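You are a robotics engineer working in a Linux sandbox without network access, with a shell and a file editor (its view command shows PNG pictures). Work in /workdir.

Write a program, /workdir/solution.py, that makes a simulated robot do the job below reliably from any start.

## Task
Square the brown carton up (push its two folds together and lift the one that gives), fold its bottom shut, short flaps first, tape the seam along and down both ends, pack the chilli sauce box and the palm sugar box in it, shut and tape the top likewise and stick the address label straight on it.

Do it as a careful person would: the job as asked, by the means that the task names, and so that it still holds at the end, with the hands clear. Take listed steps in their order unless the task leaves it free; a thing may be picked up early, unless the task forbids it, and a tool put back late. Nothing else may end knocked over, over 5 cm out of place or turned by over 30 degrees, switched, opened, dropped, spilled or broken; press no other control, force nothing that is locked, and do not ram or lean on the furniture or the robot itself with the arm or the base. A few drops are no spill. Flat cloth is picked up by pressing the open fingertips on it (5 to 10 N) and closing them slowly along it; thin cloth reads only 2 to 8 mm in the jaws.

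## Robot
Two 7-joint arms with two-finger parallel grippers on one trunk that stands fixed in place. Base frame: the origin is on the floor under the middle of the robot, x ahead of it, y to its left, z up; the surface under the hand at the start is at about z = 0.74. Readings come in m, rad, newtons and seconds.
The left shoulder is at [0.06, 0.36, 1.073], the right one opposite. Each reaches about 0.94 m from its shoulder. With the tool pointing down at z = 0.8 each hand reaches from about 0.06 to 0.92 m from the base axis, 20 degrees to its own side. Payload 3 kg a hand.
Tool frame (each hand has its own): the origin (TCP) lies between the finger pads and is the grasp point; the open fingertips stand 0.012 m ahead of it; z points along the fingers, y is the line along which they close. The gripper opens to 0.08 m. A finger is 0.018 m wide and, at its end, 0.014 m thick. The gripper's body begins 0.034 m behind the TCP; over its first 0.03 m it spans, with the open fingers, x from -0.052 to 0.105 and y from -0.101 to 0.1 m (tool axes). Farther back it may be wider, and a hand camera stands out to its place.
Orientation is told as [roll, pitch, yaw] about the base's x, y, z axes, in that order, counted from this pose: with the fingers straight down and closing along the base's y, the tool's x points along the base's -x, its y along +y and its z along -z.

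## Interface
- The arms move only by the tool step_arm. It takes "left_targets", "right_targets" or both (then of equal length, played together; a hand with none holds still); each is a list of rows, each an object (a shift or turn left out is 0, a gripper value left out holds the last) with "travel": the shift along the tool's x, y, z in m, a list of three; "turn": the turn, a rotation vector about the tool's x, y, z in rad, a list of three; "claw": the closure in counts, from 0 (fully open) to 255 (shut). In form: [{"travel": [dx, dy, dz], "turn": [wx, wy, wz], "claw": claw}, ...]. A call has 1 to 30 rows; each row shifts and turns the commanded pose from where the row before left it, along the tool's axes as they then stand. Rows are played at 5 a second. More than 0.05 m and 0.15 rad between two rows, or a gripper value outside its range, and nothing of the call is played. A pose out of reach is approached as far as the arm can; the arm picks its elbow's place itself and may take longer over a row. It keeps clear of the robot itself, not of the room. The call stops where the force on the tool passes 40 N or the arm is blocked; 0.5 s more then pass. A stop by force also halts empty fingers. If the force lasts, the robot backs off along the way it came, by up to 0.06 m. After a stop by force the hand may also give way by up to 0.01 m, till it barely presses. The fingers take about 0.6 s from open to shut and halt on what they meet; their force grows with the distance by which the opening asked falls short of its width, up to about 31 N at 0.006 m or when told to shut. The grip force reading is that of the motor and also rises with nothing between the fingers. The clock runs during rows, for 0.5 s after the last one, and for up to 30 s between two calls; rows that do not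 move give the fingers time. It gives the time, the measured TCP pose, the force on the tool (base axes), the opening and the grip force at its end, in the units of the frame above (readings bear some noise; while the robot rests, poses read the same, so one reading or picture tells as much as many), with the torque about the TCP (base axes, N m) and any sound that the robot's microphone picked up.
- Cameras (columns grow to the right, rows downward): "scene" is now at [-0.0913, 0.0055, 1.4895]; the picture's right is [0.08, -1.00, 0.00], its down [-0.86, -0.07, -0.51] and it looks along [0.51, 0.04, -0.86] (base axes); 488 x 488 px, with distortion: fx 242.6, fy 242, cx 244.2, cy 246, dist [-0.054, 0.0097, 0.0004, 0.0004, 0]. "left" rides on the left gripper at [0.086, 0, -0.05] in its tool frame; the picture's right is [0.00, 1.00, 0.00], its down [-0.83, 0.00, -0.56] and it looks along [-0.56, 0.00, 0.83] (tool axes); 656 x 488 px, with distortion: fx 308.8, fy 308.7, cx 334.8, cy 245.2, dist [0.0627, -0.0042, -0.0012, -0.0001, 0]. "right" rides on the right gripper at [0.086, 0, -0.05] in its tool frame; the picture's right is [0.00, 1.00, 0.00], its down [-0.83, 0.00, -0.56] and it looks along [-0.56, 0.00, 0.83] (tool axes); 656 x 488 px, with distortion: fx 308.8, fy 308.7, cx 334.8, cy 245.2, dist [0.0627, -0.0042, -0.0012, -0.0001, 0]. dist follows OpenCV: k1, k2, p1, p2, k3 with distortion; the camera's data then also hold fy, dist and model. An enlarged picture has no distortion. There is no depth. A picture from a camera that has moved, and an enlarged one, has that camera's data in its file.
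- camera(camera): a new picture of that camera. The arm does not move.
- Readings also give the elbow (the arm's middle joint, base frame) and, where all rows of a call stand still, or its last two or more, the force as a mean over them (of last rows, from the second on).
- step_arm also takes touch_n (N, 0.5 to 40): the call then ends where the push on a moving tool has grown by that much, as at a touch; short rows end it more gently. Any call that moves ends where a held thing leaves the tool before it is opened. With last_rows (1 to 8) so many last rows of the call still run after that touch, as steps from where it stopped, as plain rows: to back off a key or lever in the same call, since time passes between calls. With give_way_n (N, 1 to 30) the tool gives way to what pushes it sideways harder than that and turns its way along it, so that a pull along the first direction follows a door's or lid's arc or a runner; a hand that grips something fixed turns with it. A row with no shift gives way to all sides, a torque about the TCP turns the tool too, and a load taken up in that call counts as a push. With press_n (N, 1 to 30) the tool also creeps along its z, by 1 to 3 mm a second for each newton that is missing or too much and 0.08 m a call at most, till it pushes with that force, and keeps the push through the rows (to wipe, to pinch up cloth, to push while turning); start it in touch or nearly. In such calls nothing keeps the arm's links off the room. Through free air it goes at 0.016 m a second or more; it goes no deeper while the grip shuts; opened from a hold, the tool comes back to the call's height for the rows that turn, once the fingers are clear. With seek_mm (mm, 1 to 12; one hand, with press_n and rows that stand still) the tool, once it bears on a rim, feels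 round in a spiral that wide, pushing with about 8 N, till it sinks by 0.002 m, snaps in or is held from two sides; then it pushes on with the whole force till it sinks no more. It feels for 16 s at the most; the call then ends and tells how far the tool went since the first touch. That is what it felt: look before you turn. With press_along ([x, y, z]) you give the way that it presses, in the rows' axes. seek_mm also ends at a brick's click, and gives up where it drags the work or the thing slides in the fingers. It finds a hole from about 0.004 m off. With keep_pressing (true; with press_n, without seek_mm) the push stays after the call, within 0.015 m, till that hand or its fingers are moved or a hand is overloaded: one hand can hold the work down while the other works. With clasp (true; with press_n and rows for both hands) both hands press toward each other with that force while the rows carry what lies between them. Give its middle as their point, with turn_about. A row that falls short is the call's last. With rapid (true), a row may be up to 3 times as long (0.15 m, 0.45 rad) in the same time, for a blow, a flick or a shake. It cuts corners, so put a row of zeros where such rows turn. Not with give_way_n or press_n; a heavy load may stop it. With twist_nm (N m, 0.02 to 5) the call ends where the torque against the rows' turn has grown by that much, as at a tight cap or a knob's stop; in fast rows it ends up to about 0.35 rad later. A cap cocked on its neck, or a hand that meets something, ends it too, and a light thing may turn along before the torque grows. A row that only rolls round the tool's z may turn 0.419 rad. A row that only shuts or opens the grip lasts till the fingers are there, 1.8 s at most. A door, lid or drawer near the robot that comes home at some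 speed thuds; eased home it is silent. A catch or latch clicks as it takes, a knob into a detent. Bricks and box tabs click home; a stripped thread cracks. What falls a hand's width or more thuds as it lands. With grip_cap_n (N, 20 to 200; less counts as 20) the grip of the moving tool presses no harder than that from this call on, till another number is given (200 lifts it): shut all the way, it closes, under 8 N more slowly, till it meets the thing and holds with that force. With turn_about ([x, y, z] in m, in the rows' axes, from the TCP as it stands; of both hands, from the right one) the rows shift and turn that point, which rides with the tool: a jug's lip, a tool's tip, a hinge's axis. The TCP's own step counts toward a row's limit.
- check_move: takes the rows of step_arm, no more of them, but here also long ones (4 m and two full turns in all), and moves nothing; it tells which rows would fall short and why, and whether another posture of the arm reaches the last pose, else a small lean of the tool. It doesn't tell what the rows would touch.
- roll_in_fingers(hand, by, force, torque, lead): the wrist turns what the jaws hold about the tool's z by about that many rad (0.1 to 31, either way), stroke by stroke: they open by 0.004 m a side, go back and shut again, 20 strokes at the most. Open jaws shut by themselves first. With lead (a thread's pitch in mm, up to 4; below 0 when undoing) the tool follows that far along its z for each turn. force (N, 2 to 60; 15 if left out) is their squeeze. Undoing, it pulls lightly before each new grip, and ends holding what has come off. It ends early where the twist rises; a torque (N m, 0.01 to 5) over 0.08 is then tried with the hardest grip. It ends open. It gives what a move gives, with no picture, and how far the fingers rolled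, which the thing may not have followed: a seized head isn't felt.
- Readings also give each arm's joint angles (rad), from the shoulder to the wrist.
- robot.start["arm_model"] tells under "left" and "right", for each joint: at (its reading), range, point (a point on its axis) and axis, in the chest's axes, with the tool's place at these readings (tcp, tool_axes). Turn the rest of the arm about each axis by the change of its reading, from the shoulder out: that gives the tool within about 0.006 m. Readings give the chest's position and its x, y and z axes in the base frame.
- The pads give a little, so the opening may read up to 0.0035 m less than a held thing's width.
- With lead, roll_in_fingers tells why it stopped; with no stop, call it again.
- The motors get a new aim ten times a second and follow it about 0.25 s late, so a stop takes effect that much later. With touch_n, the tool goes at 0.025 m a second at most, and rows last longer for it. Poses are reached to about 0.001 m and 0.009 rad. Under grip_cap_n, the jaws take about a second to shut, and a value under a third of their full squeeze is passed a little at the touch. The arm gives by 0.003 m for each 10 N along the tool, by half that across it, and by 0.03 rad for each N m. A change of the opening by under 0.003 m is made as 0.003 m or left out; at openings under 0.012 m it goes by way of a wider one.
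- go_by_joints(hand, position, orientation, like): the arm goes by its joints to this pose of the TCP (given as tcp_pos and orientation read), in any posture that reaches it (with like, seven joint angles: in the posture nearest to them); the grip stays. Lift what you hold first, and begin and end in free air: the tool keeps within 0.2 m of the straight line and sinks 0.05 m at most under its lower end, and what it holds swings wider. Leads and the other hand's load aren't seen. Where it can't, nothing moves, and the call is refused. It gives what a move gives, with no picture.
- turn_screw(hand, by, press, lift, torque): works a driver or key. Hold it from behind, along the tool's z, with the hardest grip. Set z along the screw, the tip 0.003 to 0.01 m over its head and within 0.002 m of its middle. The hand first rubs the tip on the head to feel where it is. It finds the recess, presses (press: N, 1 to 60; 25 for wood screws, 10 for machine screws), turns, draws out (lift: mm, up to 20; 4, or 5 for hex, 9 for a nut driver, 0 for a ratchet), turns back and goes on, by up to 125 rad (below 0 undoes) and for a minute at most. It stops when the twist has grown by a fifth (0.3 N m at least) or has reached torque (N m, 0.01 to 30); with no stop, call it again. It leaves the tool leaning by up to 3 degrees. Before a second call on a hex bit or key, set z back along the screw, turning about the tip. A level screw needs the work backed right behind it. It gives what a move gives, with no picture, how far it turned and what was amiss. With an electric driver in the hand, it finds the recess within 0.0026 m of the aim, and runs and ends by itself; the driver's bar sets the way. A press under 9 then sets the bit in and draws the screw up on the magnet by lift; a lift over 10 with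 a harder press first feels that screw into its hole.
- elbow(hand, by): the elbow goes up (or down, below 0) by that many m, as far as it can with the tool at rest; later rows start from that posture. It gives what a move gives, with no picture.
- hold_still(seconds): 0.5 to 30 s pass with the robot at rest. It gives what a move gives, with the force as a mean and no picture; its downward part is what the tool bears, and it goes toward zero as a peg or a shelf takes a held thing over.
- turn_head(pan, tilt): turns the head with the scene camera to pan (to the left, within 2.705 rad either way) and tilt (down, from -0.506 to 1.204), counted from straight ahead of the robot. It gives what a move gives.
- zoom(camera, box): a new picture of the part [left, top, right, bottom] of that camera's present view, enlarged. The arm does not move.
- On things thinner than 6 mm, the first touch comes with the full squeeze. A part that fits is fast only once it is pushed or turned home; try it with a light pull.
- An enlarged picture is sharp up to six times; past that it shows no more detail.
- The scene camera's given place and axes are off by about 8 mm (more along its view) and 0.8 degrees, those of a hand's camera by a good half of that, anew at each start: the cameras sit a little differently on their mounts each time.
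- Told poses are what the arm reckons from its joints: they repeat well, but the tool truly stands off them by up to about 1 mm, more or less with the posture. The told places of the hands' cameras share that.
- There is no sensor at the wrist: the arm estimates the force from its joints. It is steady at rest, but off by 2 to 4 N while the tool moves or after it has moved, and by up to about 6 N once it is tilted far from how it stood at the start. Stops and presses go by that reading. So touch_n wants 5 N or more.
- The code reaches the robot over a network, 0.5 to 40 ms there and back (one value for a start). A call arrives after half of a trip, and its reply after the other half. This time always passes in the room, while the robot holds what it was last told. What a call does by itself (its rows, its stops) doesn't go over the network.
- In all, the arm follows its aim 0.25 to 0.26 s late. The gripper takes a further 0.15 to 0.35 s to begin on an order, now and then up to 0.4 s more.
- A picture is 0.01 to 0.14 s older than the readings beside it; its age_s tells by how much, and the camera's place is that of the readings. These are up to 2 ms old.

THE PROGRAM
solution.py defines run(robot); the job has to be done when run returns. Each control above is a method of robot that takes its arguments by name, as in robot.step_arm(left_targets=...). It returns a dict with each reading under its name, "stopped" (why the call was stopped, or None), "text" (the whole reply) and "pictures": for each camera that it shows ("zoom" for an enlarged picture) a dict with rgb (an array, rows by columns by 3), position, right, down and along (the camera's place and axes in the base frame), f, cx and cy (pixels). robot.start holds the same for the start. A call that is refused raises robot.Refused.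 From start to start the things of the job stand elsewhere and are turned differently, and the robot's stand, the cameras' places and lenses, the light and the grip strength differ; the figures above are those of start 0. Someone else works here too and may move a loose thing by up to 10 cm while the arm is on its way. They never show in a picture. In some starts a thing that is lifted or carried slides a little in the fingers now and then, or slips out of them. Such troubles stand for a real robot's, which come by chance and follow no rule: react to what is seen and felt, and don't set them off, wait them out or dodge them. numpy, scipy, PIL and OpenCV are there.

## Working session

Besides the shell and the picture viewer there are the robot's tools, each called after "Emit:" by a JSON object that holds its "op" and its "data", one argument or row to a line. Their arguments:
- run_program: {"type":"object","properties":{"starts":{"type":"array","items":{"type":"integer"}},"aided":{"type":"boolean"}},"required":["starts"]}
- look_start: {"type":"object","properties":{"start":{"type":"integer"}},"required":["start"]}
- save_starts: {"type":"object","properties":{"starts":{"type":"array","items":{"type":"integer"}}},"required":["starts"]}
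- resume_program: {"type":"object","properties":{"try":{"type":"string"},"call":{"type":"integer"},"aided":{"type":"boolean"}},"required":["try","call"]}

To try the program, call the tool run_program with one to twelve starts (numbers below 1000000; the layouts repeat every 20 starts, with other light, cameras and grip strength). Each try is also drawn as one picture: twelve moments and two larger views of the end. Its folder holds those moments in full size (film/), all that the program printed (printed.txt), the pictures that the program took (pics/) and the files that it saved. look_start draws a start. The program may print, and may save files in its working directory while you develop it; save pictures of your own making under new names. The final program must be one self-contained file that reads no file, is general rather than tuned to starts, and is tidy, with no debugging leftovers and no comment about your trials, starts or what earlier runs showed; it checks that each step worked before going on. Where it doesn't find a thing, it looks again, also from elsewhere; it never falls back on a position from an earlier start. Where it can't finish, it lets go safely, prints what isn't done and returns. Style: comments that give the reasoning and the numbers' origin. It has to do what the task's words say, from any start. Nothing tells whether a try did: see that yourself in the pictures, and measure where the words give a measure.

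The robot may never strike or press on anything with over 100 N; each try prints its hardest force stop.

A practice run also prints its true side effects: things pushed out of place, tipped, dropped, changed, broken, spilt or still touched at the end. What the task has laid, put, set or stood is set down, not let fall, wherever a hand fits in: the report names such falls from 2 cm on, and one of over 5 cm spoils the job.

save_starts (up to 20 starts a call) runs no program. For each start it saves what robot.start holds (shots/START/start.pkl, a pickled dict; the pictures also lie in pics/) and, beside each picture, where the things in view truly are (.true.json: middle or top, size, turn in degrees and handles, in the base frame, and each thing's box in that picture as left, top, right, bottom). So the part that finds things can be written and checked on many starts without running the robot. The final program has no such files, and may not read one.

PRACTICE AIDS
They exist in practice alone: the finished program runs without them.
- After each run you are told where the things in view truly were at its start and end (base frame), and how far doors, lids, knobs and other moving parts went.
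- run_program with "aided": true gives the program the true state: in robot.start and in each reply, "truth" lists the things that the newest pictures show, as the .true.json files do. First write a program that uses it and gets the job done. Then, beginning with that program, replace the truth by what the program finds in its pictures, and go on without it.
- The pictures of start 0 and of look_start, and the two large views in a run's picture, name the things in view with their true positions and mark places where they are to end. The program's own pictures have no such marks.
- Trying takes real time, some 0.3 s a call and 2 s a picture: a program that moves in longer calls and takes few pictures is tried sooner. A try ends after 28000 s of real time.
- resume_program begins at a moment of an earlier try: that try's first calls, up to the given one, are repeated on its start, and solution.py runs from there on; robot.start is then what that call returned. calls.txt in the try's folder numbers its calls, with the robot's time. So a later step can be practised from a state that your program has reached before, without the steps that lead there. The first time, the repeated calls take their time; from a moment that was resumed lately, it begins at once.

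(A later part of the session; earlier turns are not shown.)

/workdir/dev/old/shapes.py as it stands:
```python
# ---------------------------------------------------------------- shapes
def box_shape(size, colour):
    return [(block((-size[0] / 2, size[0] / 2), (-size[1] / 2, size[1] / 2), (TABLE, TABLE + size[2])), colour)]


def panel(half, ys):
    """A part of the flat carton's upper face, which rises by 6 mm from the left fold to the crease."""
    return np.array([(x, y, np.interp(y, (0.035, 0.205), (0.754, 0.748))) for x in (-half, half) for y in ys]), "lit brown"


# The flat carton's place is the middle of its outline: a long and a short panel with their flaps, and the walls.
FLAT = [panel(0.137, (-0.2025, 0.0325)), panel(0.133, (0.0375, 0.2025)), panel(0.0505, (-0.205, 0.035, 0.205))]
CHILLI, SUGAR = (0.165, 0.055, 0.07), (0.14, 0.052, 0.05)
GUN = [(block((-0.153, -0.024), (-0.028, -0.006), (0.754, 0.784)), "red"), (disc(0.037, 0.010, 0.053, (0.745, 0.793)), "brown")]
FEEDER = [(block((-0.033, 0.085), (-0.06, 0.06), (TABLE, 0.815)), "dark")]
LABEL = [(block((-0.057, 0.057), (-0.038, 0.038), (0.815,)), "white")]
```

View /tmp/m.png

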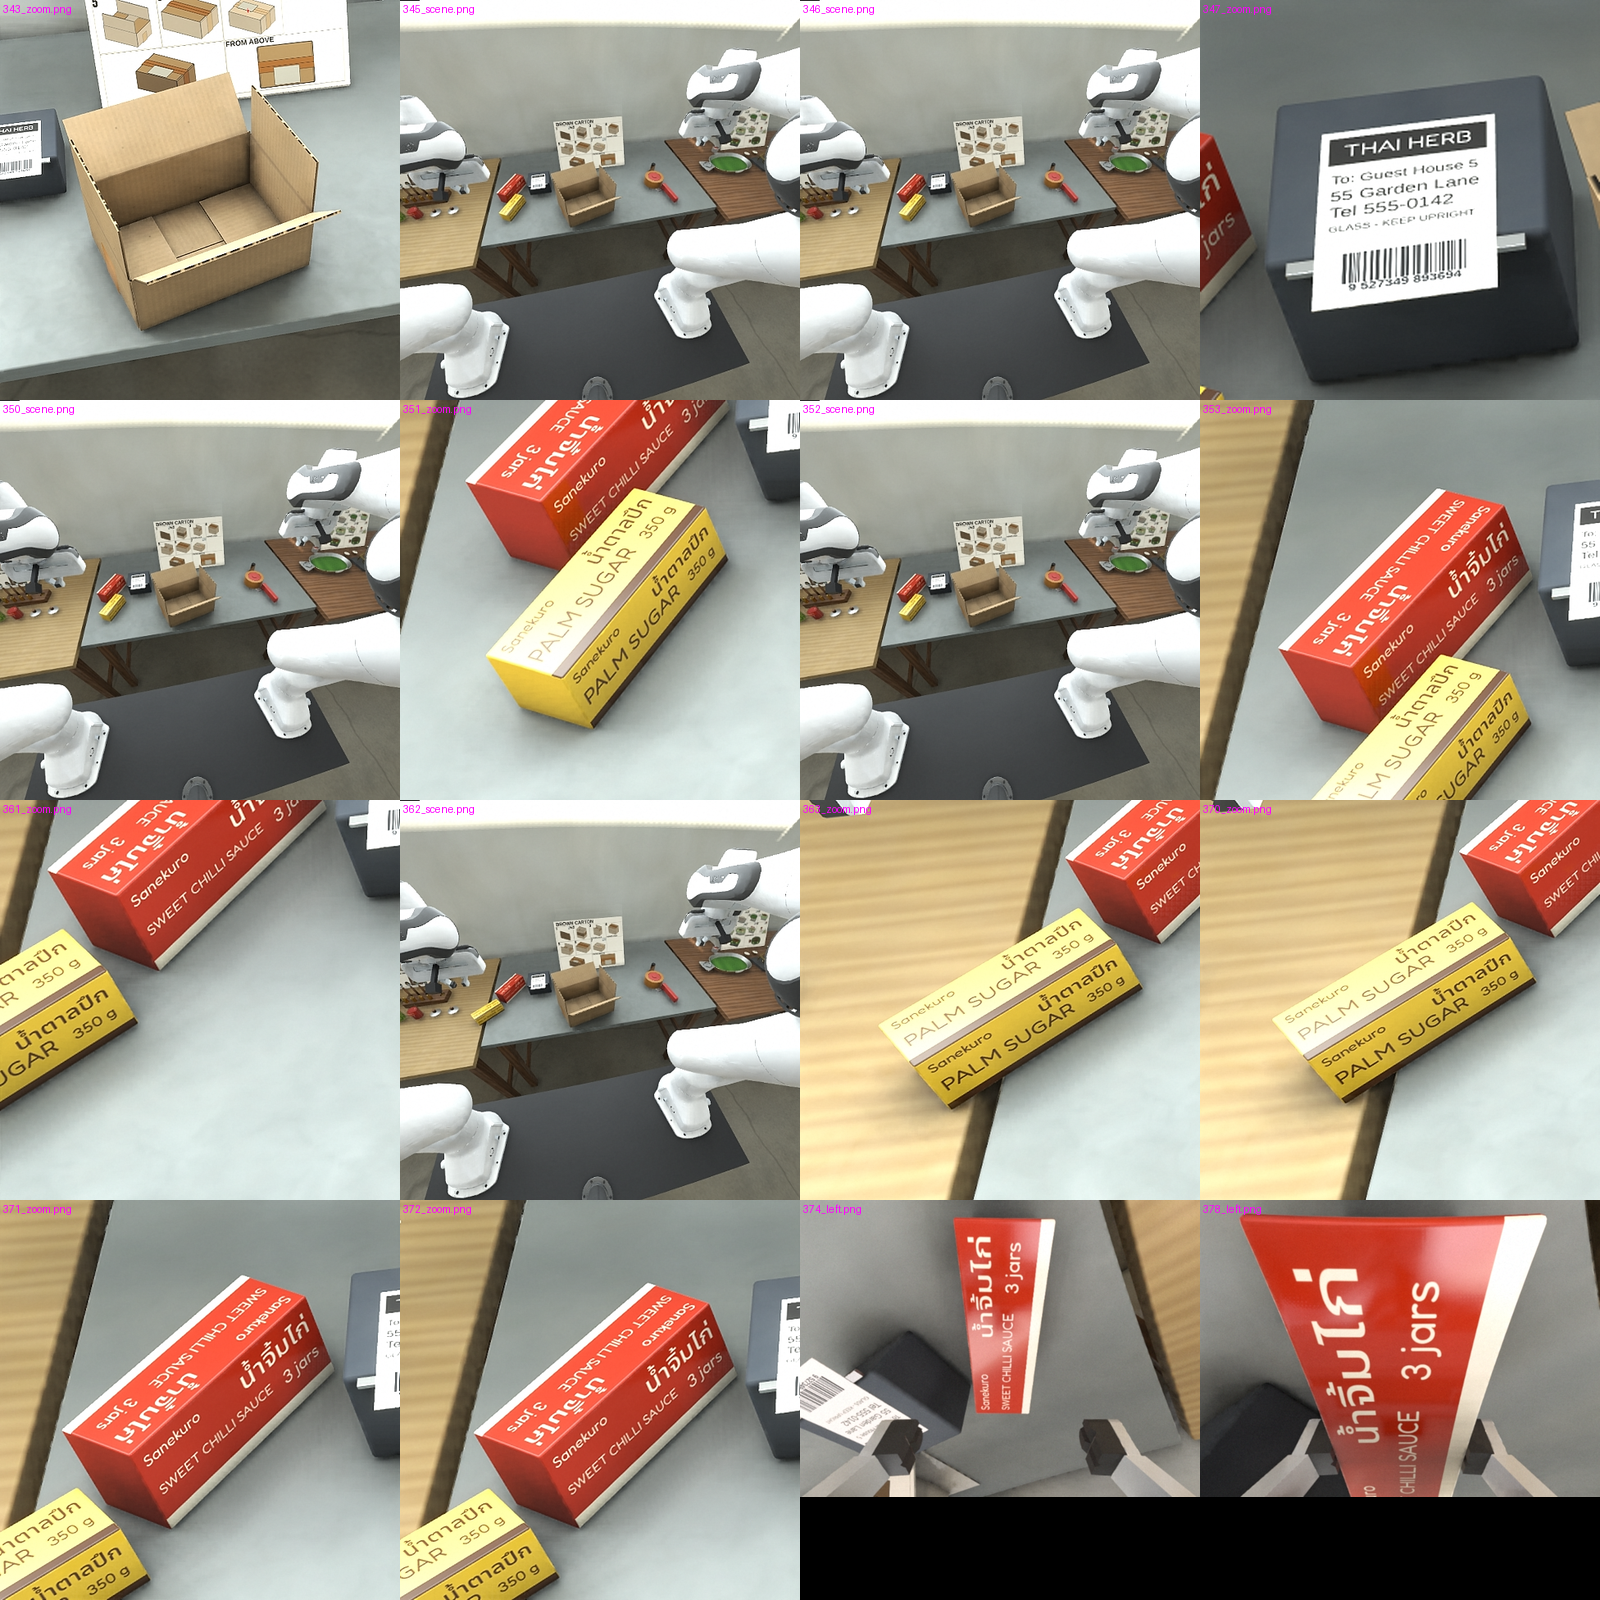

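```bash
cd /workdir/dev; cat sight.py shapes.py eyes.py
```

```text
# ---------------------------------------------------------------- pictures
# Hue is the angle of (log R/G, log G/B) against the grey table, in degrees.
HUES = {"red": (-45, 28), "plain red": (-45, 28), "brown": (33, 68), "lit brown": (33, 68), "yellow": (66, 120), "warm": (-45, 68)}
CELL = 0.004


class Picture:
    """A camera's picture; `mount` is the shift (m) and turn (rad) of the true camera against the told one."""

    def __init__(self, data, mount):
        self.mount = mount
        self.position = np.array(data["position"])
        self.axes = np.column_stack([data[axis] for axis in ("right", "down", "along")])
        self.focal = np.array([data["f"], data.get("fy", data["f"])])
        self.middle = np.array([data["cx"], data["cy"]])
        self.lens = data.get("dist", np.zeros(4))[:4]
        self.size = np.array(data["rgb"].shape[1::-1])
        rgb = cv2.GaussianBlur(data["rgb"].astype(np.float32), (0, 0), 0.7) + 4
        self.chroma = -np.diff(np.log(rgb), axis=2)
        self.warmth = (rgb[..., 0] - rgb[..., 2]) / (rgb[..., 0] + rgb[..., 2])
        self.light = rgb.mean(2)
        self.glare = np.clip((self.light - 170) / 50, 0, 1)
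        self.burnt = rgb[..., 0] > 250  # in full sun the red channel is cut off, which turns brown toward yellow
        # Colours are told against the table, which fills the plainer half of the space before the robot.
        pixels = self.project(grid(np.arange(0.4, 0.85, 0.01), np.arange(-0.75, 0.35, 0.01), TABLE))
        pixels = pixels[self.holds(pixels)].astype(int)
        chroma, light = self.chroma[pixels[:, 1], pixels[:, 0]], self.light[pixels[:, 1], pixels[:, 0]]
        plain = np.argsort(chroma.sum(1))[:len(pixels) // 2]
        self.grey, self.table_light = (np.median(chroma[plain], 0), np.median(light[plain])) if len(plain) else (0, 128)
        self.grey_warmth = np.tanh(np.sum(self.grey) / 2)

    def project(self, points):
        p = ((points - self.position) @ self.axes - self.mount[:3]) @ Rotation.from_rotvec(self.mount[3:]).as_matrix()
        depth = np.maximum(p[..., 2], 0.01)
        x, y = p[..., 0] / depth, p[..., 1] / depth
        k1, k2, p1, p2 = self.lens
        r2 = np.minimum(x * x + y * y, 4)
        bulge = 1 + k1 * r2 + k2 * r2 * r2
        return self.middle + self.focal * np.stack([x * bulge + 2 * p1 * x * y + p2 * (r2 + 2 * x * x),
                                                    y * bulge + 2 * p2 * x * y + p1 * (r2 + 2 * y * y)], -1)

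    def scale(self, points):
        """Pixels per metre at these points."""
        return self.focal[0] / np.maximum((points - self.position) @ self.axes[:, 2], 0.01)

    def holds(self, pixels):
        return np.all((pixels >= 1) & (pixels < self.size - 2), -1)

    def read(self, image, pixels):
        return ndimage.map_coordinates(image, [pixels[..., 1], pixels[..., 0]], order=1, mode="nearest")

    def shows(self, colour):
        """Where the picture has this colour, from 0 to 1; glare on the glossy things leaves only a tint."""
        a, b = np.moveaxis(self.chroma - self.grey, 2, 0)
        if colour == "white":
            return np.clip(0.5 + np.log(self.light / self.table_light) / 2, 0, 1) * np.clip(2 - np.hypot(a, b) / 0.2, 0, 1)
        hue, (low, high) = np.degrees(np.arctan2(b, a)), HUES[colour]
        depth = np.hypot(a, b) * (1 if "brown" in colour else 1 + 2 * self.glare)
        return np.clip((depth - 0.14) / 0.12, 0, 1) * ((hue > low) & (hue < high + 25 * self.burnt * ("brown" in colour)))

    def profiles(self, colour, lines):
        """Along lines of pixels that run out of a thing: a measure that falls by about 1 at its edge."""
        light, warmth = self.read(self.light, lines), self.read(self.warmth, lines) - self.grey_warmth
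        if colour == "white":
            return 2 * light / light.max(1, keepdims=True)
        if colour == "lit brown":  # only the upper face counts, not the shaded board below it
            return 4 * warmth * light / light.max(1, keepdims=True)
        if colour == "brown":
            return 4 * warmth
        redness = 1.5 * self.read((self.chroma - self.grey) @ (1, -1), lines)  # tells red from wood
        if colour == "plain red":
            return np.maximum(redness, 0)
        # The boxes' white print and stripes belong to them too.
        return np.clip(np.maximum(redness if colour == "red" else 3 * warmth, 2.5 * np.log(light / light[:, -1:]) - 0.2), 0, 1)


def grid(xs, ys, z):
    return np.stack(np.broadcast_arrays(xs[:, None], ys[None, :], z), -1)


def block(xs, ys, zs):
    return np.array([(x, y, z) for x in xs for y in ys for z in zs])


def disc(x, y, radius, zs):
    return np.array([(x + radius * cos(a), y + radius * sin(a), z) for a in range(0, 360, 15) for z in zs])


def hull(points):
    """Indices of the convex outline of points in a plane, counter-clockwise."""
    return cv2.convexHull(np.float32(points), returnPoints=False)[:, 0]


def depth_in(polygon, points):
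    """How far the points lie inside a convex, counter-clockwise polygon (below 0: outside)."""
    sides = np.roll(polygon, -1, 0) - polygon
    inward = np.column_stack([-sides[:, 1], sides[:, 0]]) / np.linalg.norm(sides, axis=1)[:, None]
    return (points @ inward.T - (polygon * inward).sum(1)).min(-1)


def around(place, reach):
    return [(middle - reach, middle + reach) for middle in place.origin[:2]]


# A shape is a list of convex parts (corners, colour) in its own place; a part without a colour only hides others.

def search(picture, shape, xs, ys, yaws):
    """Up to four places, the best first, where the shape's colours stand out from what is round them."""
    reach = int(max(np.abs(corners[:, :2]).max() for corners, _ in shape) * 1.42 / CELL) + 5
    xs, ys = (np.arange(low - reach * CELL, high + reach * CELL, CELL) for low, high in (xs, ys))
    solids = []
    for corners, colour in shape:
        if colour:
            # A cell is filled if the colour shows at both the part's foot and its top above that cell.
            image = picture.shows(colour)
            levels = [picture.project(grid(xs, ys, z)) for z in (corners[:, 2].min(), corners[:, 2].max())]
            solid = np.min([picture.read(image, px) * picture.holds(px) for px in levels], 0)
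            solids.append((corners[hull(corners[:, :2])], np.float32(solid)))
    cells = grid(*[np.arange(-reach, reach + 1) * CELL] * 2, 0)
    scores = np.zeros((len(yaws), len(xs) - 2 * reach, len(ys) - 2 * reach))
    for score, yaw in zip(scores, yaws):
        for foot, solid in solids:
            depth = depth_in(foot[:, :2], (cells @ rot(Z, yaw))[..., :2])
            inside, ring = depth > 0.001, (depth < -0.004) & (depth > -0.016)
            score += cv2.matchTemplate(solid, np.float32(inside / inside.sum() - ring / ring.sum()), cv2.TM_CCORR) / len(solids)
    best = scores.max(0)
    peaks = np.argwhere((best == ndimage.maximum_filter(best, 35)) & (best > 0.15))
    return [Place(xs[i + reach], ys[j + reach], yaws[scores[:, i, j].argmax()])
            for i, j in sorted(peaks, key=lambda peak: -best[tuple(peak)])[:4]]


def outline(picture, shape, place):
    """Points 4 mm apart on the shape's outline in the picture, their outward normals there and their colours."""
    rings = []
    for corners, _ in shape:
        pixels = picture.project(place.points(corners))
        order = hull(pixels)
        rings.append((corners[order], pixels[order]))
    points, normals, colours = [], [], []
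    for (corners, pixels), (_, colour) in zip(rings, shape):
        for a, b, side in zip(corners, np.roll(corners, -1, 0), np.roll(pixels, -1, 0) - pixels) if colour else ():
            count = round(np.linalg.norm(b - a) / CELL)
            if count < 2 or not side.any():
                continue
            along, normal = a + (b - a) * (np.arange(count)[:, None] + 0.5) / count, unit([side[1], -side[0]])
            seen, out = picture.project(place.points(along)), picture.scale(place.points(along))[:, None] * normal
            free = picture.holds(seen)
            for other in (ring for _, ring in rings if ring is not pixels):
                free &= (depth_in(other, seen + 0.0005 * out) < 0) & (depth_in(other, seen + 0.008 * out) < 0)
            points += list(along[free])
            normals += [normal] * free.sum()
            colours += [colour] * free.sum()
    return np.reshape(points, (-1, 3)), np.reshape(normals, (-1, 2)), np.array(colours)


class Edges:
    """Where the picture has the steepest edge within `reach` (m) of each point of a shape's outline."""

    def __init__(self, picture, shape, place, reach):
        points, normals, colours = outline(picture, shape, place)
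        self.picture, self.count = picture, len(points)
        pixels, scale = picture.project(place.points(points)), picture.scale(place.points(points))
        steps = np.linspace(-1.25, 1.25, 41) * np.maximum(reach * scale, 3)[:, None]
        lines = pixels[:, None] + steps[..., None] * normals[:, None]
        profile = np.zeros(steps.shape)
        for colour in set(colours):
            profile[colours == colour] = picture.profiles(colour, lines[colours == colour])
        fall = -ndimage.gaussian_filter1d(profile, 1.5, axis=1, order=1, mode="nearest")
        rows, peak = np.arange(len(points)), 4 + fall[:, 4:-4].argmax(1)
        before, top, after = (fall[rows, peak + i] for i in (-1, 0, 1))
        offset = steps[rows, peak] + (steps[:, 1] - steps[:, 0]) * (after - before) / np.maximum(2 * (2 * top - before - after), 1e-6)
        contrast = profile[rows, np.maximum(peak - 8, 0)] - profile[rows, np.minimum(peak + 8, 40)]
        found = (contrast > 0.2) & (top >= before) & (top >= after)
        self.points, self.normals, self.scale = points[found], normals[found], scale[found]
        self.pixels = (pixels + offset[:, None] * normals)[found]

    def misses(self, place):
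        """How far (m) the outline at this place lies from the edges found."""
        return ((self.picture.project(place.points(self.points)) - self.pixels) * self.normals).sum(1) / self.scale

    def hits(self, place):
        return np.sum(np.abs(self.misses(place)) < 0.0025)


def fit(pictures, shape, place, reaches=(0.012, 0.006, 0.004)):
    """Move the shape onto its edges in the pictures; also gives the share of the outline that then lies on one."""
    for reach in reaches:
        edges = [Edges(picture, shape, place, reach) for picture in pictures]

        def misses(change):
            # The weak pull toward the start settles what the edges leave open.
            return np.concatenate([e.misses(place.changed(*change * place.SLACK)) for e in edges] + [3e-5 * change])

        place = place.changed(*optimize.least_squares(misses, 0 * place.SLACK, loss="cauchy", f_scale=reach / 4).x * place.SLACK)
    return place, sum(e.hits(place) for e in edges) / max(sum(e.count for e in edges), 20)


def best_of(picture, shape, guesses, **how):
    return max((fit([picture], shape, guess, **how) for guess in guesses), key=lambda result: result[1])


def adjust(views, shape, place):
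    """Find the cameras' mounts, and with them the shape's true place, from views (camera, picture, place seen)."""
    cameras = {camera: picture.mount for camera, picture, _ in views}
    # The stated errors of the mounts (8 mm and 0.8 degrees; hands: 0.6 of that) weigh against edges good to 3 mm,
    # since the points along one edge err together.
    spread = np.concatenate([np.repeat((0.008, 0.014), 3) * (1 if camera == "scene" else 0.6) for camera in cameras])
    edges = [Edges(picture, shape, seen, 0.01) for _, picture, seen in views]
    values = np.concatenate([[*place.origin[:2], place.yaw], *cameras.values()])

    def misses(values):
        for mount, part in zip(cameras.values(), values[3:].reshape(-1, 6)):
            mount[:] = part
        return np.concatenate([e.misses(Place(*values[:3])) for e in edges] + [0.003 * values[3:] / spread])

    for reach in (0.01, 0.005, 0.004):
        values = optimize.least_squares(misses, values, loss="soft_l1", f_scale=reach / 4, x_scale="jac").x
        misses(values)
        edges = [Edges(picture, shape, Place(*values[:3]), max(reach / 2, 0.004)) for _, picture, _ in views]
    return Place(*values[:3]), min(e.hits(Place(*values[:3])) / max(e.count, 20) for e in edges)


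def table_edges(picture):
    """x of the table's front edge, where it gets darker, and y of its left one, where the grey gives way to wood."""
    xs, ys = np.arange(0.15, 0.65, 0.002), np.arange(-0.45, 0.2, 0.005)
    light = np.log(np.median(picture.read(picture.light, picture.project(grid(xs, ys, TABLE))), 1))
    # Before the top's edge come 15 mm of its shaded side, then the darker floor.
    front = xs[20 + np.argmax(2 * light[22:] - light[18:-4] - light[:-22] - np.abs(light[22:] - np.log(picture.table_light)))]
    xs, ys = front + np.arange(0.03, 0.35, 0.005), np.arange(0, 0.75, 0.002)
    warm = picture.read(picture.warmth, picture.project(grid(xs, ys, TABLE))) > picture.grey_warmth + 0.1
    return front, ys[np.cumsum(warm.mean(0) - 0.6).argmin()] - 0.01
# ---------------------------------------------------------------- the things' shapes, measured in pictures
def box_shape(size, colour):
    return [(block((-size[0] / 2, size[0] / 2), (-size[1] / 2, size[1] / 2), (TABLE, TABLE + size[2])), colour)]


def panel(half, ys):
    """A part of the flat carton's upper face, which rises by 6 mm from the left fold to the crease."""
    return np.array([(x, y, np.interp(y, (0.035, 0.205), (0.754, 0.748))) for x in (-half, half) for y in ys]), "lit brown"


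# The flat carton's place is the middle of its outline: a long and a short panel with their flaps, and the walls.
FLAT = [panel(0.137, (-0.2025, 0.0325)), panel(0.133, (0.0375, 0.2025)), panel(0.0505, (-0.2042, 0.035, 0.2042))]
FLAT_ROUGH = [panel(0.135, (-0.204, 0.204))]
CHILLI, SUGAR = (0.165, 0.055, 0.07), (0.14, 0.052, 0.05)
GUN_MID = 0.769
GUN = [(block((-0.153, -0.024), (-0.028, -0.006), (0.754, 0.784)), "plain red"), (disc(0.037, 0.010, 0.053, (0.745, 0.793)), "brown")]
# Fallen on its other face, it has its plate over much of the roll.
GUN_OVER = [(block((-0.153, -0.024), (0.006, 0.028), (0.745, 0.773)), "plain red"), (disc(0.035, -0.010, 0.053, (0.743, 0.791)), "brown"),
            (np.array([(0.14, 0.057, 0.796), (-0.043, 0.032, 0.796), (-0.043, -0.023, 0.796), (0.062, -0.023, 0.796)]), None)]


def gun_on_edge(side, pitch):
    """The gun standing on its roll (`side` 1) or its roller (-1), its plate toward -`side` y, its handle `pitch` degrees down."""
    roller = np.vstack([disc(0.1415, -0.0495, 0.012, (0.74, 0.793)), block((0.037,), (-0.04, 0.06), (0.745, 0.793))])
    parts = [(corners - GUN_MID * Z) @ (rot(Y, -pitch) @ rot(X, -90 * side)).T for corners in (GUN[0][0], GUN[1][0], roller)]
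    lift = TABLE - np.vstack(parts)[:, 2].min()
    return [(corners + lift * Z, colour) for corners, colour in zip(parts, ("plain red", "brown", None))]


def gun_on_edge_rough(heights):
    """To search for, upright blocks: the sloping handle in two pieces at these heights, and the roll."""
    return [(block(xs, (-0.015, 0.015), (z - 0.013, z + 0.013)), "red") for xs, z in zip(((-0.147, -0.105), (-0.105, -0.06)), heights)
            ] + [(block((-0.01, 0.09), (-0.024, 0.024), (0.765, 0.825)), "warm")]


GUN_ON_ROLLER = gun_on_edge(-1, 6.5)
GUN_SHAPES = [GUN, GUN_OVER, gun_on_edge(1, 21), gun_on_edge(1, 0), GUN_ON_ROLLER]
GUN_ROUGHS = [GUN, GUN_OVER, *map(gun_on_edge_rough, ((0.759, 0.775), (0.82, 0.82), (0.754, 0.759)))]
# The feeder is told in its label's place.
FEEDER_TOP = 0.815
FEEDER = [(block((-0.033, 0.085), (-0.06, 0.06), (TABLE, FEEDER_TOP)), None)]
LABEL = [(block((-0.057, 0.057), (-0.038, 0.038), (FEEDER_TOP,)), "white")]
# ---------------------------------------------------------------- finding things
def within(hand, p, radius):
    """The point, drawn in level toward the hand's shoulder till it lies no farther from it than `radius`."""
    out = at_height(p, 0) - SHOULDER[hand]
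    return p - out * max(0, 1 - radius / np.linalg.norm(out))


class Thing:
    """A loose thing: the shapes that it may lie in, the headings to try and, if given, plainer shapes to search for."""

    def __init__(self, name, shapes, yaws, roughs=None):
        self.name, self.shapes, self.yaws, self.roughs = name, shapes, yaws, roughs or shapes
        self.shape, self.place = shapes[0], None

    def footprint(self):
        return footprint(self.shape, self.place)

    def best_fit(self, picture, shape, place):
        """Shape, place and share of the outline found, starting from this guess.

        From some sides one shape half fits another, so a middling fit is compared with those of the others.
        """
        fits = [(shape, *fit([picture], shape, place))]
        if len(self.shapes) > 1 and 0.3 < fits[0][2] < 0.8:
            fits += [(other, *fit([picture], other, guess)) for other, rough in zip(self.shapes, self.roughs)
                     for guess in search(picture, rough, *around(place, 0.08), self.yaws)]
        return max(fits, key=lambda result: result[2])


class Eyes:
    def __init__(self, robot, arms):
        self.robot, self.arms = robot, arms
        self.mounts = {camera: np.zeros(6) for camera in ("scene", *HANDS)}
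        robot.turn_head(pan=-0.2, tilt=0.85)  # has the whole reach of both arms in view
        self.scene = self.look("scene")
        self.front, self.left = table_edges(self.scene)

    def look(self, camera):
        return Picture(self.robot.camera(camera=camera)["pictures"][camera], self.mounts[camera])

    def close_up(self, shape, place, margin=0.04):
        """An enlarged picture of the shape from the head, which stays as it is."""
        corners = place.points(np.vstack([corners for corners, _ in shape]))
        pixels = self.scene.project(corners)
        half = min(np.ptp(pixels, axis=0).max() / 2 + margin * self.scene.scale(corners).max(), self.scene.size.min() / 2)
        middle = np.clip((pixels.min(0) + pixels.max(0)) / 2, half, self.scene.size - half)
        box = [int(v) for v in (*(middle - half), *(middle + half))]
        return Picture(self.robot.zoom(camera="scene", box=box)["pictures"]["zoom"], self.mounts["scene"])

    def look_down(self, hand, target, yaw, height=1.02):
        """The hand's picture from above, with `target` in its middle, as far as the arm's reach allows."""
        # The camera stands 0.086 behind the TCP and looks 34 degrees ahead.
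        p = at_height(target, height) - rot(Z, yaw) @ X * (0.6 * (height + 0.05 - TABLE) - 0.086)
        self.arms.go(hand, (within(hand, p, 0.72), down(yaw)))
        return self.look(hand)

    def find(self, thing, hands=HANDS, least=0.6):
        """Look where the thing was last; else search the table from the head, and then with the cameras of these (free) hands.

        It is found once the share `least` of its outline lies on edges in a picture.
        """
        def pictures():
            yield self.look("scene")
            for hand in hands:
                for y in (0.25, -0.05) if hand == "left" else (-0.6, -0.3):
                    yield self.look_down(hand, (self.front + 0.2, y), 0, 1.12)
                self.arms.withdraw(hand)

        def guesses():
            if thing.place:
                yield self.close_up(thing.shape, thing.place), thing.shape, thing.place
            for picture in pictures():
                table = (self.front, self.front + 0.57), (self.left - 1.28, self.left + 0.05)
                found = [(rank, shape, place) for shape, rough in zip(thing.shapes, thing.roughs)
                         for rank, place in enumerate(search(picture, rough, *table, thing.yaws))]
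                for _, shape, place in sorted(found, key=lambda guess: guess[0]):
                    yield self.close_up(shape, place) if picture.mount is self.mounts["scene"] else picture, shape, place

        for guess in guesses():
            shape, place, share = thing.best_fit(*guess)
            if share > least:
                self.arms.withdraw(*hands)
                thing.shape, thing.place = shape, place
                return place
        raise Trouble(f"the {thing.name} is not to be seen")

    def calibrate(self, flat):
        """Find how the three cameras sit on their mounts, from five views of the flat carton."""
        def view(camera, picture):
            seen = search(picture, FLAT_ROUGH, *around(place, 0.05), place.yaw + np.arange(-3, 4, 3))
            return camera, picture, best_of(picture, flat.shape, [place, *seen])[0]

        for _ in range(3):
            flat.place = None
            place = self.find(flat, least=0.4)  # till the mounts are known, the outline misses by a few mm
            views = [view("scene", self.close_up(flat.shape, place))]
            for hand, side in zip(HANDS, (1, -1)):
                for y, yaw in ((0.05, 90), (0.17, 10)):
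                    views.append(view(hand, self.look_down(hand, place(0, side * y, 0), place.yaw - side * yaw)))
                self.arms.withdraw(hand)
            flat.place, share = adjust(views, flat.shape, place)
            # The views only agree if the carton lay still all the while.
            self.scene = self.look("scene")
            if share > 0.6 and fit([self.close_up(flat.shape, place)], flat.shape, flat.place)[0].near(flat.place, 0.003, 1):
                self.front, self.left = table_edges(self.scene)
                return
            for mount in self.mounts.values():
                mount[:] = 0
        raise Trouble("the cameras do not agree on where the carton lies")

    def approach(self, hand, thing, look):
        """Bring the hand over the thing, which may have been moved meanwhile; `look` goes there and takes the picture."""
        for _ in range(4):
            expected = thing.place
            shape, place, share = thing.best_fit(look(expected), thing.shape, expected)
            if share > 0.5:
                thing.shape, thing.place = shape, place
                if place.near(expected, 0.015, 8):
                    return place
            else:
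                self.arms.withdraw(hand)
                self.find(thing, [hand])
        raise Trouble(f"the {thing.name} is not where the head sees it")

    def locate(self, shape, place, state, in_view=1.0):
        """Check that the carton has this shape and stands near `place`; gives its exact place.

        `in_view` is the share of its outline that the left arm is sure to leave free.
        """
        reaches = (0.02, 0.012, 0.006, 0.004)
        for _ in range(3):
            picture = self.close_up(shape, place, 0.06)
            seen, share = fit([picture], shape, place, reaches)
            if share < 0.8 * in_view:
                shifts = grid(*[np.arange(-0.09, 0.1, 0.03)] * 2, 0).reshape(-1, 3)
                seen, share = best_of(picture, shape, [place.changed(*shift) for shift in shifts], reaches=reaches)
            if share > 0.65 * in_view and seen.near(place, 0.04, 10):
                return seen
            place = seen
        raise Trouble(f"the carton is not {state}")
```

```bash
cd /workdir/dev; cat carton.py flaps.py
```

```text
# ---------------------------------------------------------------- carton
# In the carton's place, y runs along the seam to the left and x away from the robot.
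HALF_LONG, HALF_WIDE = 0.122, 0.087  # to the middle of the board, which is 4 mm thick
BOARD = 0.002                        # half that thickness
WALL, FLAP = 0.101, 0.086
RIM_BOTTOM_UP = TABLE + FLAP + WALL  # height of the long flaps' creases; the short flaps' lie a board lower
RIM_UPRIGHT = TABLE + BOARD + WALL
# Postures for level hands at the carton's ends that keep the elbows up and leave the wrists room to roll.
LEVEL_POSTURE = {"left": (-0.4, 0.85, 0.95, 2.4, 2.0, 0.95, -1.7), "right": (-0.5, 0.8, 0.2, 1.85, 1.0, 1.8, -1.1)}


class Sleeve(Place):
    """The carton's place, with its short walls `skew` degrees out of square: against x, or as it lies against z."""
    SLACK = np.array([0.001, 0.001, 0.3, 0.1])

    def __init__(self, place, skew=0.0, lying=False):
        super().__init__(*place.origin[:2], place.yaw)
        self.skew, self.lying = skew, lying

    def points(self, local):
        lever = local[..., 2:] - TABLE if self.lying else local[..., :1]
        return super().points(local - lever * sin(self.skew) * Y)

    def changed(self, x, y, yaw, skew=0.0):
        return Sleeve(super().changed(x, y, yaw), self.skew + skew, self.lying)


def walls(low, high):
    """The corners of the walls' outer faces; the creases lie on the inner ones, so each edge has a notch."""
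    return np.vstack([block((-HALF_WIDE - BOARD, HALF_WIDE + BOARD), (-0.119, 0.119), (low, high)),
                      block((-0.084, 0.084), (-HALF_LONG - BOARD, HALF_LONG + BOARD), (low + 2 * BOARD, high - 2 * BOARD))])


def foot(rim):
    return TABLE + 2 * BOARD * (rim == RIM_UPRIGHT)


def flap_tips(rim, angles):
    return np.array([(side * (HALF_WIDE + FLAP * sin(angle)), y, rim + FLAP * cos(angle))
                     for side, angle in zip((-1, 1), angles) for y in (-0.1175, 0.1175)])


def shut_shape(rim):
    lids = block((-0.085, 0.085), (-0.1175, 0.1175), (TABLE, rim + BOARD))
    return [(np.vstack([walls(foot(rim), rim - BOARD), lids]), "brown")]


def open_shape(rim, angles=(0, 0)):
    """The walls up to the rim, and the flaps, of which the near and the far one lean out by these angles."""
    flaps = np.vstack([walls(rim - 2 * BOARD, rim + FLAP)[8:], walls(rim - 2 * BOARD, rim)[:8], flap_tips(rim, angles)])
    return [(walls(foot(rim), rim), "brown"), (flaps, None)]


# Let go after squaring, the sleeve springs back by 15 to 20 degrees; the clasp for turning it then sets it square.
LYING = [(np.vstack([block((-0.137, 0.137), (-0.1175, 0.1175), (TABLE, TABLE + 0.171)),
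                     block((-0.133, 0.133), (-0.124, 0.124), (TABLE + 0.006, TABLE + 0.165))]), "brown")]


def slide_flat(arms, way):
    """Press on the flat carton with both hands and slide it through these places; they lean so that a far one can be reached."""
    def hands(place, height):
        return place.way([(np.array([-0.045, 0.105, height]), leaning(unit(Y - X), 20), SHUT),
                          (np.array([0, -0.085, height + 0.0025]), leaning(-Y, 20), SHUT)])

    pressing = 0.761  # the leaning fingertips then lie 3 mm under the upper face, which is higher on the right: 8 N each
    for height, step in ((0.92, 0.045), (pressing + 0.015, 0.045), (pressing, 0.004)):
        arms.move(*hands(way[0], height), step=step)
    arms.move(*map(list, zip(*[hands(place, pressing) for place in way[1:]])), step=0.015)
    arms.move(*hands(way[-1], 0.92))


def fold_hands(hinge, short_up, long_up, squeeze, leans, overlap):
    """Both hands at the two folds of the sleeve, whose lower walls rise from the crease at `hinge`.

    Each fold bears on the inner side of a pair of fingers, `overlap` above their tips.
    """
    long_out, short_out = rot(X, long_up) @ -Z, rot(X, -short_up) @ -Z
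    crease = (TABLE + 2 * BOARD * cos(min(short_up, long_up))) * Z
    folds = (crease + 0.24 * rot(X, long_up) @ Y, crease - 0.17 * rot(X, -short_up) @ Y)
    across = unit(folds[0] - folds[1])
    poses = []
    for side, fold, lean in zip((1, -1), folds, leans):
        R = leaning(side * Y, lean)
        # The creases lie on the board's inner face; the finger meets the outer edge of one of the two walls.
        edge = fold + 2 * BOARD * max(side * long_out, -side * short_out, key=lambda out: out @ R[:, 0])
        p = edge - side * across * squeeze / 2 - R @ (-0.009, 0, TIP - overlap)
        p[2] = max(p[2], TABLE + 0.0025 + TIP * cos(lean) + 0.009 * abs(sin(lean)))
        poses += hinge.way([(p, R, claw(0.06))])
    return poses


# Rise of the short and the long wall (deg), squeeze (m), the hands' leans (deg) and overlap (m).
# Once the left fold is up, the two folds are kept level, so that the push runs square to the fingers.
# The creases spring back, so they are bent on to 132 degrees (they lock at 135) before the long wall is
# laid down.  The left hand leans just enough to clear the wall above it.
SQUARING = (
    (0, 5, 0.014, (-5, -3), 0.007), (0, 15, 0.012, (0, -3), 0.007), (0, 30, 0.010, (0, -3), 0.007),
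    (12, 32, 0.008, (3, 0), 0.008), (25, 33, 0.006, (5, 3), 0.010), (36, 33, 0.004, (7, 5), 0.011),
    (44, 34, 0.004, (9, 5), 0.011), (54, 37, 0.004, (13, 5), 0.011), (64, 40, 0.004, (19, 5), 0.011),
    (75, 43, 0.004, (28, 5), 0.011), (86, 46, 0.003, (38, 5), 0.011), (86, 28, 0.002, (38, 5), 0.009),
    (87, 14, 0.001, (34, 5), 0.007), (88, 5, 0, (30, 5), 0.005))


def squeeze(arms, place):
    """How hard (N) the two hands push toward each other along the place's y."""
    return (arms.force("left") - arms.force("right")) @ place.axes @ Y / 2


def take_folds(arms, hinge):
    """Bring the hands down beside the flat carton and against its two folds; tells whether they found both."""
    wide = fold_hands(hinge, 0, 0, -0.016, (-5, -3), 0.008)
    for height in (0.92, 0.772):
        arms.move(*[(at_height(p, height), R, c) for p, R, c in wide])
    if arms.move(*wide, step=0.004, touch_n=12):
        return False
    with suppress(Blocked):
        arms.move(*fold_hands(hinge, 0, 0, 0.014, (-5, -3), 0.008), step=0.003)
        if squeeze(arms, hinge) > 5:
            return True
    arms.move(*[raised(pose, 0.003) for pose in wide], step=0.01)
    return False


def open_sleeve(arms, hinge):
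    """Push the folds together and lift the left one; ends with the sleeve lying on its long wall."""
    left, right = zip(*[fold_hands(hinge, *shape) for shape in SQUARING])
    arms.bend(0.006, left=left, right=right)
    along = hinge.axes @ Y
    arms.move([arms.shifted("left", 0.02 * along), arms.shifted("left", 0.03 * along + 0.08 * Z)],
              [arms.shifted("right", -0.03 * along), arms.shifted("right", -0.08 * along)], step=0.02)


def clasp_hands(place, point, roll, lean, gap):
    """Both hands with their spread fingertips on the end walls at `point` = (x, z).

    At roll 0 the cameras point down, at 90 toward the robot, at 180 up; `lean` swings the wrists
    toward the cameras' side, about the line through the fingertips.
    """
    poses = []
    for side in (1, -1):
        R = rot(Y, roll) @ leaning(side * Y, 90 + lean)
        reach = TIP * cos(lean) + 0.009 * abs(sin(lean))
        tip = np.array([point[0], side * (HALF_LONG + BOARD + gap + reach - TIP * cos(lean)), point[1]])
        poses += place.way([(tip - TIP * R[:, 2], R, claw(0.045))])
    return poses


def level_hands(arms, carton):
    for hand, pose in zip(HANDS, clasp_hands(carton, (0, 1.05), 90, 0, 0.08)):
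        arms.swing(hand, pose, LEVEL_POSTURE[hand])


def tip_over(arms, start, end, outline, point, lean=0):
    """Clasp the carton by its end walls at `point`, turn its near side up and set it down at `end`.

    `outline` is (half depth, height) of the carton as it stands; the wrists end `lean` degrees over level.
    """
    corners = np.array([(x - point[0], 0, z - point[1]) for x in (-outline[0], outline[0])
                        for z in (TABLE, TABLE + outline[1])])
    # 4 mm too close make 10 N.  A leaning sleeve takes twice that to come square, and only once it is off the table.
    for gap, lift, step in ((0.05, 0.05, 0.045), (0.03, 0, 0.02), (0.006, 0, 0.008), (-0.001, 0, 0.0015), (-0.004, 0.012, 0.0012)):
        arms.move(*clasp_hands(start, (point[0], point[1] + lift), 90, 0, gap), step=step)
    if squeeze(arms, start) < 4:
        raise Trouble("the carton is not between the hands")
    last_x = -(rot(Y, 90) @ corners.mean(0))[0]
    way = []
    for share in np.linspace(0, 1, 13):
        height = TABLE - min((corners @ rot(Y, 90 * share).T)[:, 2])
        x = point[0] + share * (last_x - point[0])
        way.append(clasp_hands(start.toward(end, share), (x, height + 0.015), 90 + 90 * share, share * lean, -0.004))
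    arms.move(*map(list, zip(*way)), step=0.015)
    arms.move(*clasp_hands(end, (last_x, height - 0.001), 180, lean, -0.004), step=0.003)
    if squeeze(arms, end) < 4:
        raise Slipped("the carton slipped from between the hands")
    arms.move(*clasp_hands(end, (last_x, height), 180, lean, 0.03), step=0.005)


def stand_bottom_up(arms, carton, work):
    """Stand the lying sleeve on its far flaps; held high up, so that the hands' bodies clear the table."""
    carton = carton.moved(0, -0.1 * sin(carton.skew))  # where it will be once the hands have pushed it square
    level_hands(arms, carton)
    tip_over(arms, carton, work, (WALL / 2 + FLAP, 2 * (HALF_WIDE + BOARD)), (0, 0.875))


def stand_upright(arms, carton, work):
    """Two quarter turns, each with the fingers on the end walls themselves, clear of the loose flaps."""
    depth, height = HALF_WIDE + BOARD, RIM_BOTTOM_UP + 2 * BOARD - TABLE
    level_hands(arms, carton)
    tip_over(arms, carton, work, (depth, height), (-0.05, 0.877))
    arms.move(*clasp_hands(work, (0.0155, 0.87), 135, 0, 0.05))
    tip_over(arms, work, work, (height / 2, 2 * depth), (0.0155, 0.87), lean=20)


def side_hands(place, half, top, gap):
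    """Both hands pointing down, their open fingers flat on the two walls that lie `half` from the middle."""
    return place.way([(np.array([0, side * (half + gap), top - 0.025]) - R @ (-0.009, 0, TIP), R, OPEN)
                      for side in (1, -1) for R in [leaning(side * Y, 15)]])


def swivel(arms, start, end, half, top):
    """Take the shut carton between both hands and slide it from `start` to `end`."""
    now = np.degrees(np.arctan2(*(arms.aim["left"][0] - arms.aim["right"][0])[:2]))
    if abs(now + start.yaw) > 35:
        over = [side_hands(start.turned(-share * (now + start.yaw)), 0.15, top + 0.1, 0) for share in (2 / 3, 1 / 3)]
        arms.move(*map(list, zip(*over)))
    arms.move(*[[raised(pose, 0.1, OPEN), pose] for pose in side_hands(start, half, top, 0.015)])
    arms.move(*side_hands(start, half, top, -0.002), step=0.004)
    way = [side_hands(start.toward(end, share), half, top, -0.002) for share in np.linspace(0, 1, 10)[1:]]
    arms.move(*map(list, zip(*way)), step=0.02)
    clear = side_hands(end, half, top, 0.015)
    arms.move(*clear, step=0.005)
    arms.move(*[raised(pose, 0.1) for pose in clear])


def turn_round(arms, carton, work, top):
    """Swap the carton's ends in three turns, as the arms would cross beyond about 60 degrees."""
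    swivel(arms, carton, work.turned(45), HALF_LONG + BOARD, top)
    swivel(arms, work.turned(-45), work.turned(45), HALF_WIDE + BOARD, top)
    swivel(arms, work.turned(-45), work, HALF_LONG + BOARD, top)
# ---------------------------------------------------------------- flaps
# For the short flaps, the left elbow goes in and the right one out, which keeps the two wrists apart over the carton.
FOLD_POSTURE = {"left": (-0.9, -0.8, 1.7, 2.4, 2.0, 0.9, -1.8), "right": (-0.7, 0.9, 1.3, 2.1, -1.1, 1.1, -2.2)}
# At the near flap, the left elbow goes forward; else hand and forearm would be in line, where the wrist locks.
NEAR_FLAP_POSTURE = (-0.5, 0.8, 1.4, 2.3, -1.4, 0.7, 1.0)


def on_flap(crease, inward, angle, reach, R, span=(-0.014, 0.014), face=1):
    """The pose in which a fingertip bears on a flap that stands `angle` inward of upright.

    The tip lies `reach` from the crease, on the flap's outer face (1) or its inner one (-1);
    `span` is where the tip is along the tool's y (shut fingers, if left out).
    """
    corners = np.array([(x, y, TIP) for x in (-0.009, 0.009) for y in span]) @ R.T
    along = cos(angle) * Z + sin(angle) * inward
    normal = face * (sin(angle) * Z - cos(angle) * inward)
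    sideways = np.cross(along, normal)
    tip = corners.mean(0)
    return (crease + (reach - tip @ along) * along - (tip @ sideways) * sideways
            + (BOARD - (corners @ normal).min()) * normal, R)


def spread(arms, carton, rim, both):
    """Bend the far long flap outward, and with `both` the near one too; they spring back halfway.

    The empty carton weighs 1 N, so the pushes must cancel, or else the left hand holds the near flap.
    The hands lean apart diagonally, which keeps the left wrist from the right forearm.
    """
    near, far = [[(*on_flap(np.array([side * HALF_WIDE, 0, rim]), -side * X, angle, reach, R, face=-1), SHUT)
                  for angle, reach in ((16, 0.072), (0, 0.07), (-20, 0.068), (-40, 0.066), (-65, 0.064), (-90, 0.062))]
                 for side, R in ((-1, leaning(rot(Z, -60) @ -X, 28)), (1, leaning(rot(Z, -45) @ X, 20)))]
    if not both:
        near = [(np.array([-HALF_WIDE, 0.085, rim + FLAP - 0.011]), leaning(Y, 30), claw(0.04))] * len(far)
    ways = carton.way(near), carton.way(far)
    if both:
        arms.swing("left", raised(ways[0][0], 0.15), NEAR_FLAP_POSTURE)
    arms.move(*[[raised(way[0], 0.07, way[0][2]), way[0]] for way in ways])
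    if not both:
        arms.grip("left", SHUT)
    arms.move(*[[pose[:2] for pose in way[1:]] for way in ways], step=0.01)
    arms.move(*[[way[-2][:2], way[-3][:2]] for way in ways], step=0.025)
    if not both:
        arms.grip("left", claw(0.04))
    arms.move(*[raised(way[-3], 0.08) for way in ways], step=0.025)


def bear_down(arms, free, push):
    """Sink the left hand on shut long flaps till it reads `push` N more than `free`; a mm makes about 3 N."""
    for _ in range(7):
        if arms.force("left")[2] - free > push:
            return
        arms.shift("left", -0.001 * Z)
    raise Blocked("the flaps are not under the left hand")


def fold_short_flaps(arms, carton, rim):
    """They go in together, so that the pushes cancel; the right hand's open fingers end on both and hold the carton down."""
    low = rim - 2 * BOARD
    left = [on_flap(np.array([0.012, HALF_LONG, low]), -Y, angle, reach, leaning(Y, 60))
            for angle, reach in ((-14, 0.062), (0, 0.055), (15, 0.047), (35, 0.04), (55, 0.032), (75, 0.028), (88, 0.028), (90, 0.028), (90, 0.028))]
    # The right hand stands 40 mm beyond the seam with its camera over the spread flap, to leave room for the near flap.
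    right = [on_flap(np.array([0.04, -HALF_LONG, low]), Y, angle, reach, down(180), span=(0.040, 0.054))
             for angle, reach in ((-14, 0.074), (0, 0.072), (18, 0.071), (33, 0.07), (44, 0.07), (52, 0.07), (60, 0.07), (75, 0.072), (90, 0.075))]
    for hand, way, y in zip(HANDS, (left, right), (0.26, -0.28)):
        arms.swing(hand, (carton(0, y, 1.12), carton.axes @ way[0][1]), FOLD_POSTURE[hand])
    arms.move(carton.way([raised(left[0], 0.06, SHUT), left[0]]), carton.way([raised(right[0], 0.06, OPEN), right[0]]))
    arms.bend(0.005, left=carton.way(left[1:]), right=carton.way(right[1:]))
    arms.shift("left", carton.axes @ (0, 0.06, 0.04))
    arms.withdraw("left")


def fold_near_flap(arms, carton, rim):
    """The left fingertip slides toward the crease as it pushes, which turns the push downward; it stays on the flap."""
    way = [on_flap(np.array([-HALF_WIDE, 0.07, rim]), X, angle, reach, leaning(rot(Z, swing) @ -X, 45))
           for angle, reach, swing in ((-45, 0.073, -65), (-22, 0.072, -65), (0, 0.07, -65), (20, 0.063, -65),
                                       (42, 0.056, -65), (60, 0.05, -65), (75, 0.048, -55), (90, 0.048, -45))]
    way = carton.way(way if rim == RIM_UPRIGHT else way[1:])
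    # It comes from below, since from above it would jam on the edge of a spread flap.
    beside = (way[0][0] + carton.axes @ (-0.038, 0.015, -0.012), way[0][1])
    arms.swing("left", (at_height(beside[0], rim + 0.18), beside[1]), NEAR_FLAP_POSTURE)
    arms.go("left", beside, step=0.02)
    free = arms.force("left")[2]
    arms.bend(0.008, left=way[:-2])
    # From 60 degrees on, the flap keeps the short ones down and the push no longer shifts the carton, so the right hand can leave.
    arms.go("right", [arms.shifted("right", 0.09 * Z), *carton.way([(np.array([0.1, -0.08, rim + 0.12]), leaning(-Y, 13), claw(0.06))])])
    arms.bend(0.008, left=way[-2:])
    bear_down(arms, free, 6)


def fold_far_flap(arms, carton, rim):
    """It is drawn in by the farther of two open fingers, and the nearer one lands on the near flap; then the left hand takes over."""
    R = leaning(-Y, 13)
    way = [on_flap(np.array([HALF_WIDE, -0.075, rim]), -X, angle, reach, R, span=(-0.044, -0.030))
           for angle, reach in ((-30, 0.076), (-15, 0.076), (0, 0.075), (20, 0.07), (45, 0.06), (70, 0.053), (90, 0.05))]
    behind = (np.array([HALF_WIDE + FLAP + 0.005, -0.075, rim + 0.04]) - R @ (0, -0.030, TIP), R)
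    arms.go("right", carton.way([raised(behind, 0.06), behind]))
    arms.bend(0.008, right=carton.way(way))
    arms.shift("left", carton.axes @ (-0.02, 0.02, 0.04))
    arms.withdraw("left")  # which unwinds its wrist
    hold_seam(arms, carton, rim, 5)
    arms.shift("right", carton.axes @ (0, -0.03, 0.08))
    arms.withdraw("right")


def hold_seam(arms, carton, rim, push):
    """Press on both long flaps near the left end with `push` N or a little more, a finger on each."""
    pose = on_flap(np.array([0, 0.095, rim]), -X, 90, 0, leaning(Y, 20))
    arms.go("left", carton.way([raised(pose, 0.09, claw(0.06))]))
    free = arms.force("left")[2]
    arms.go("left", carton.way([raised(pose, 0.008)]), step=0.02)
    arms.go("left", carton.way([raised(pose, -0.002)]), step=0.003)
    bear_down(arms, free, push)
```

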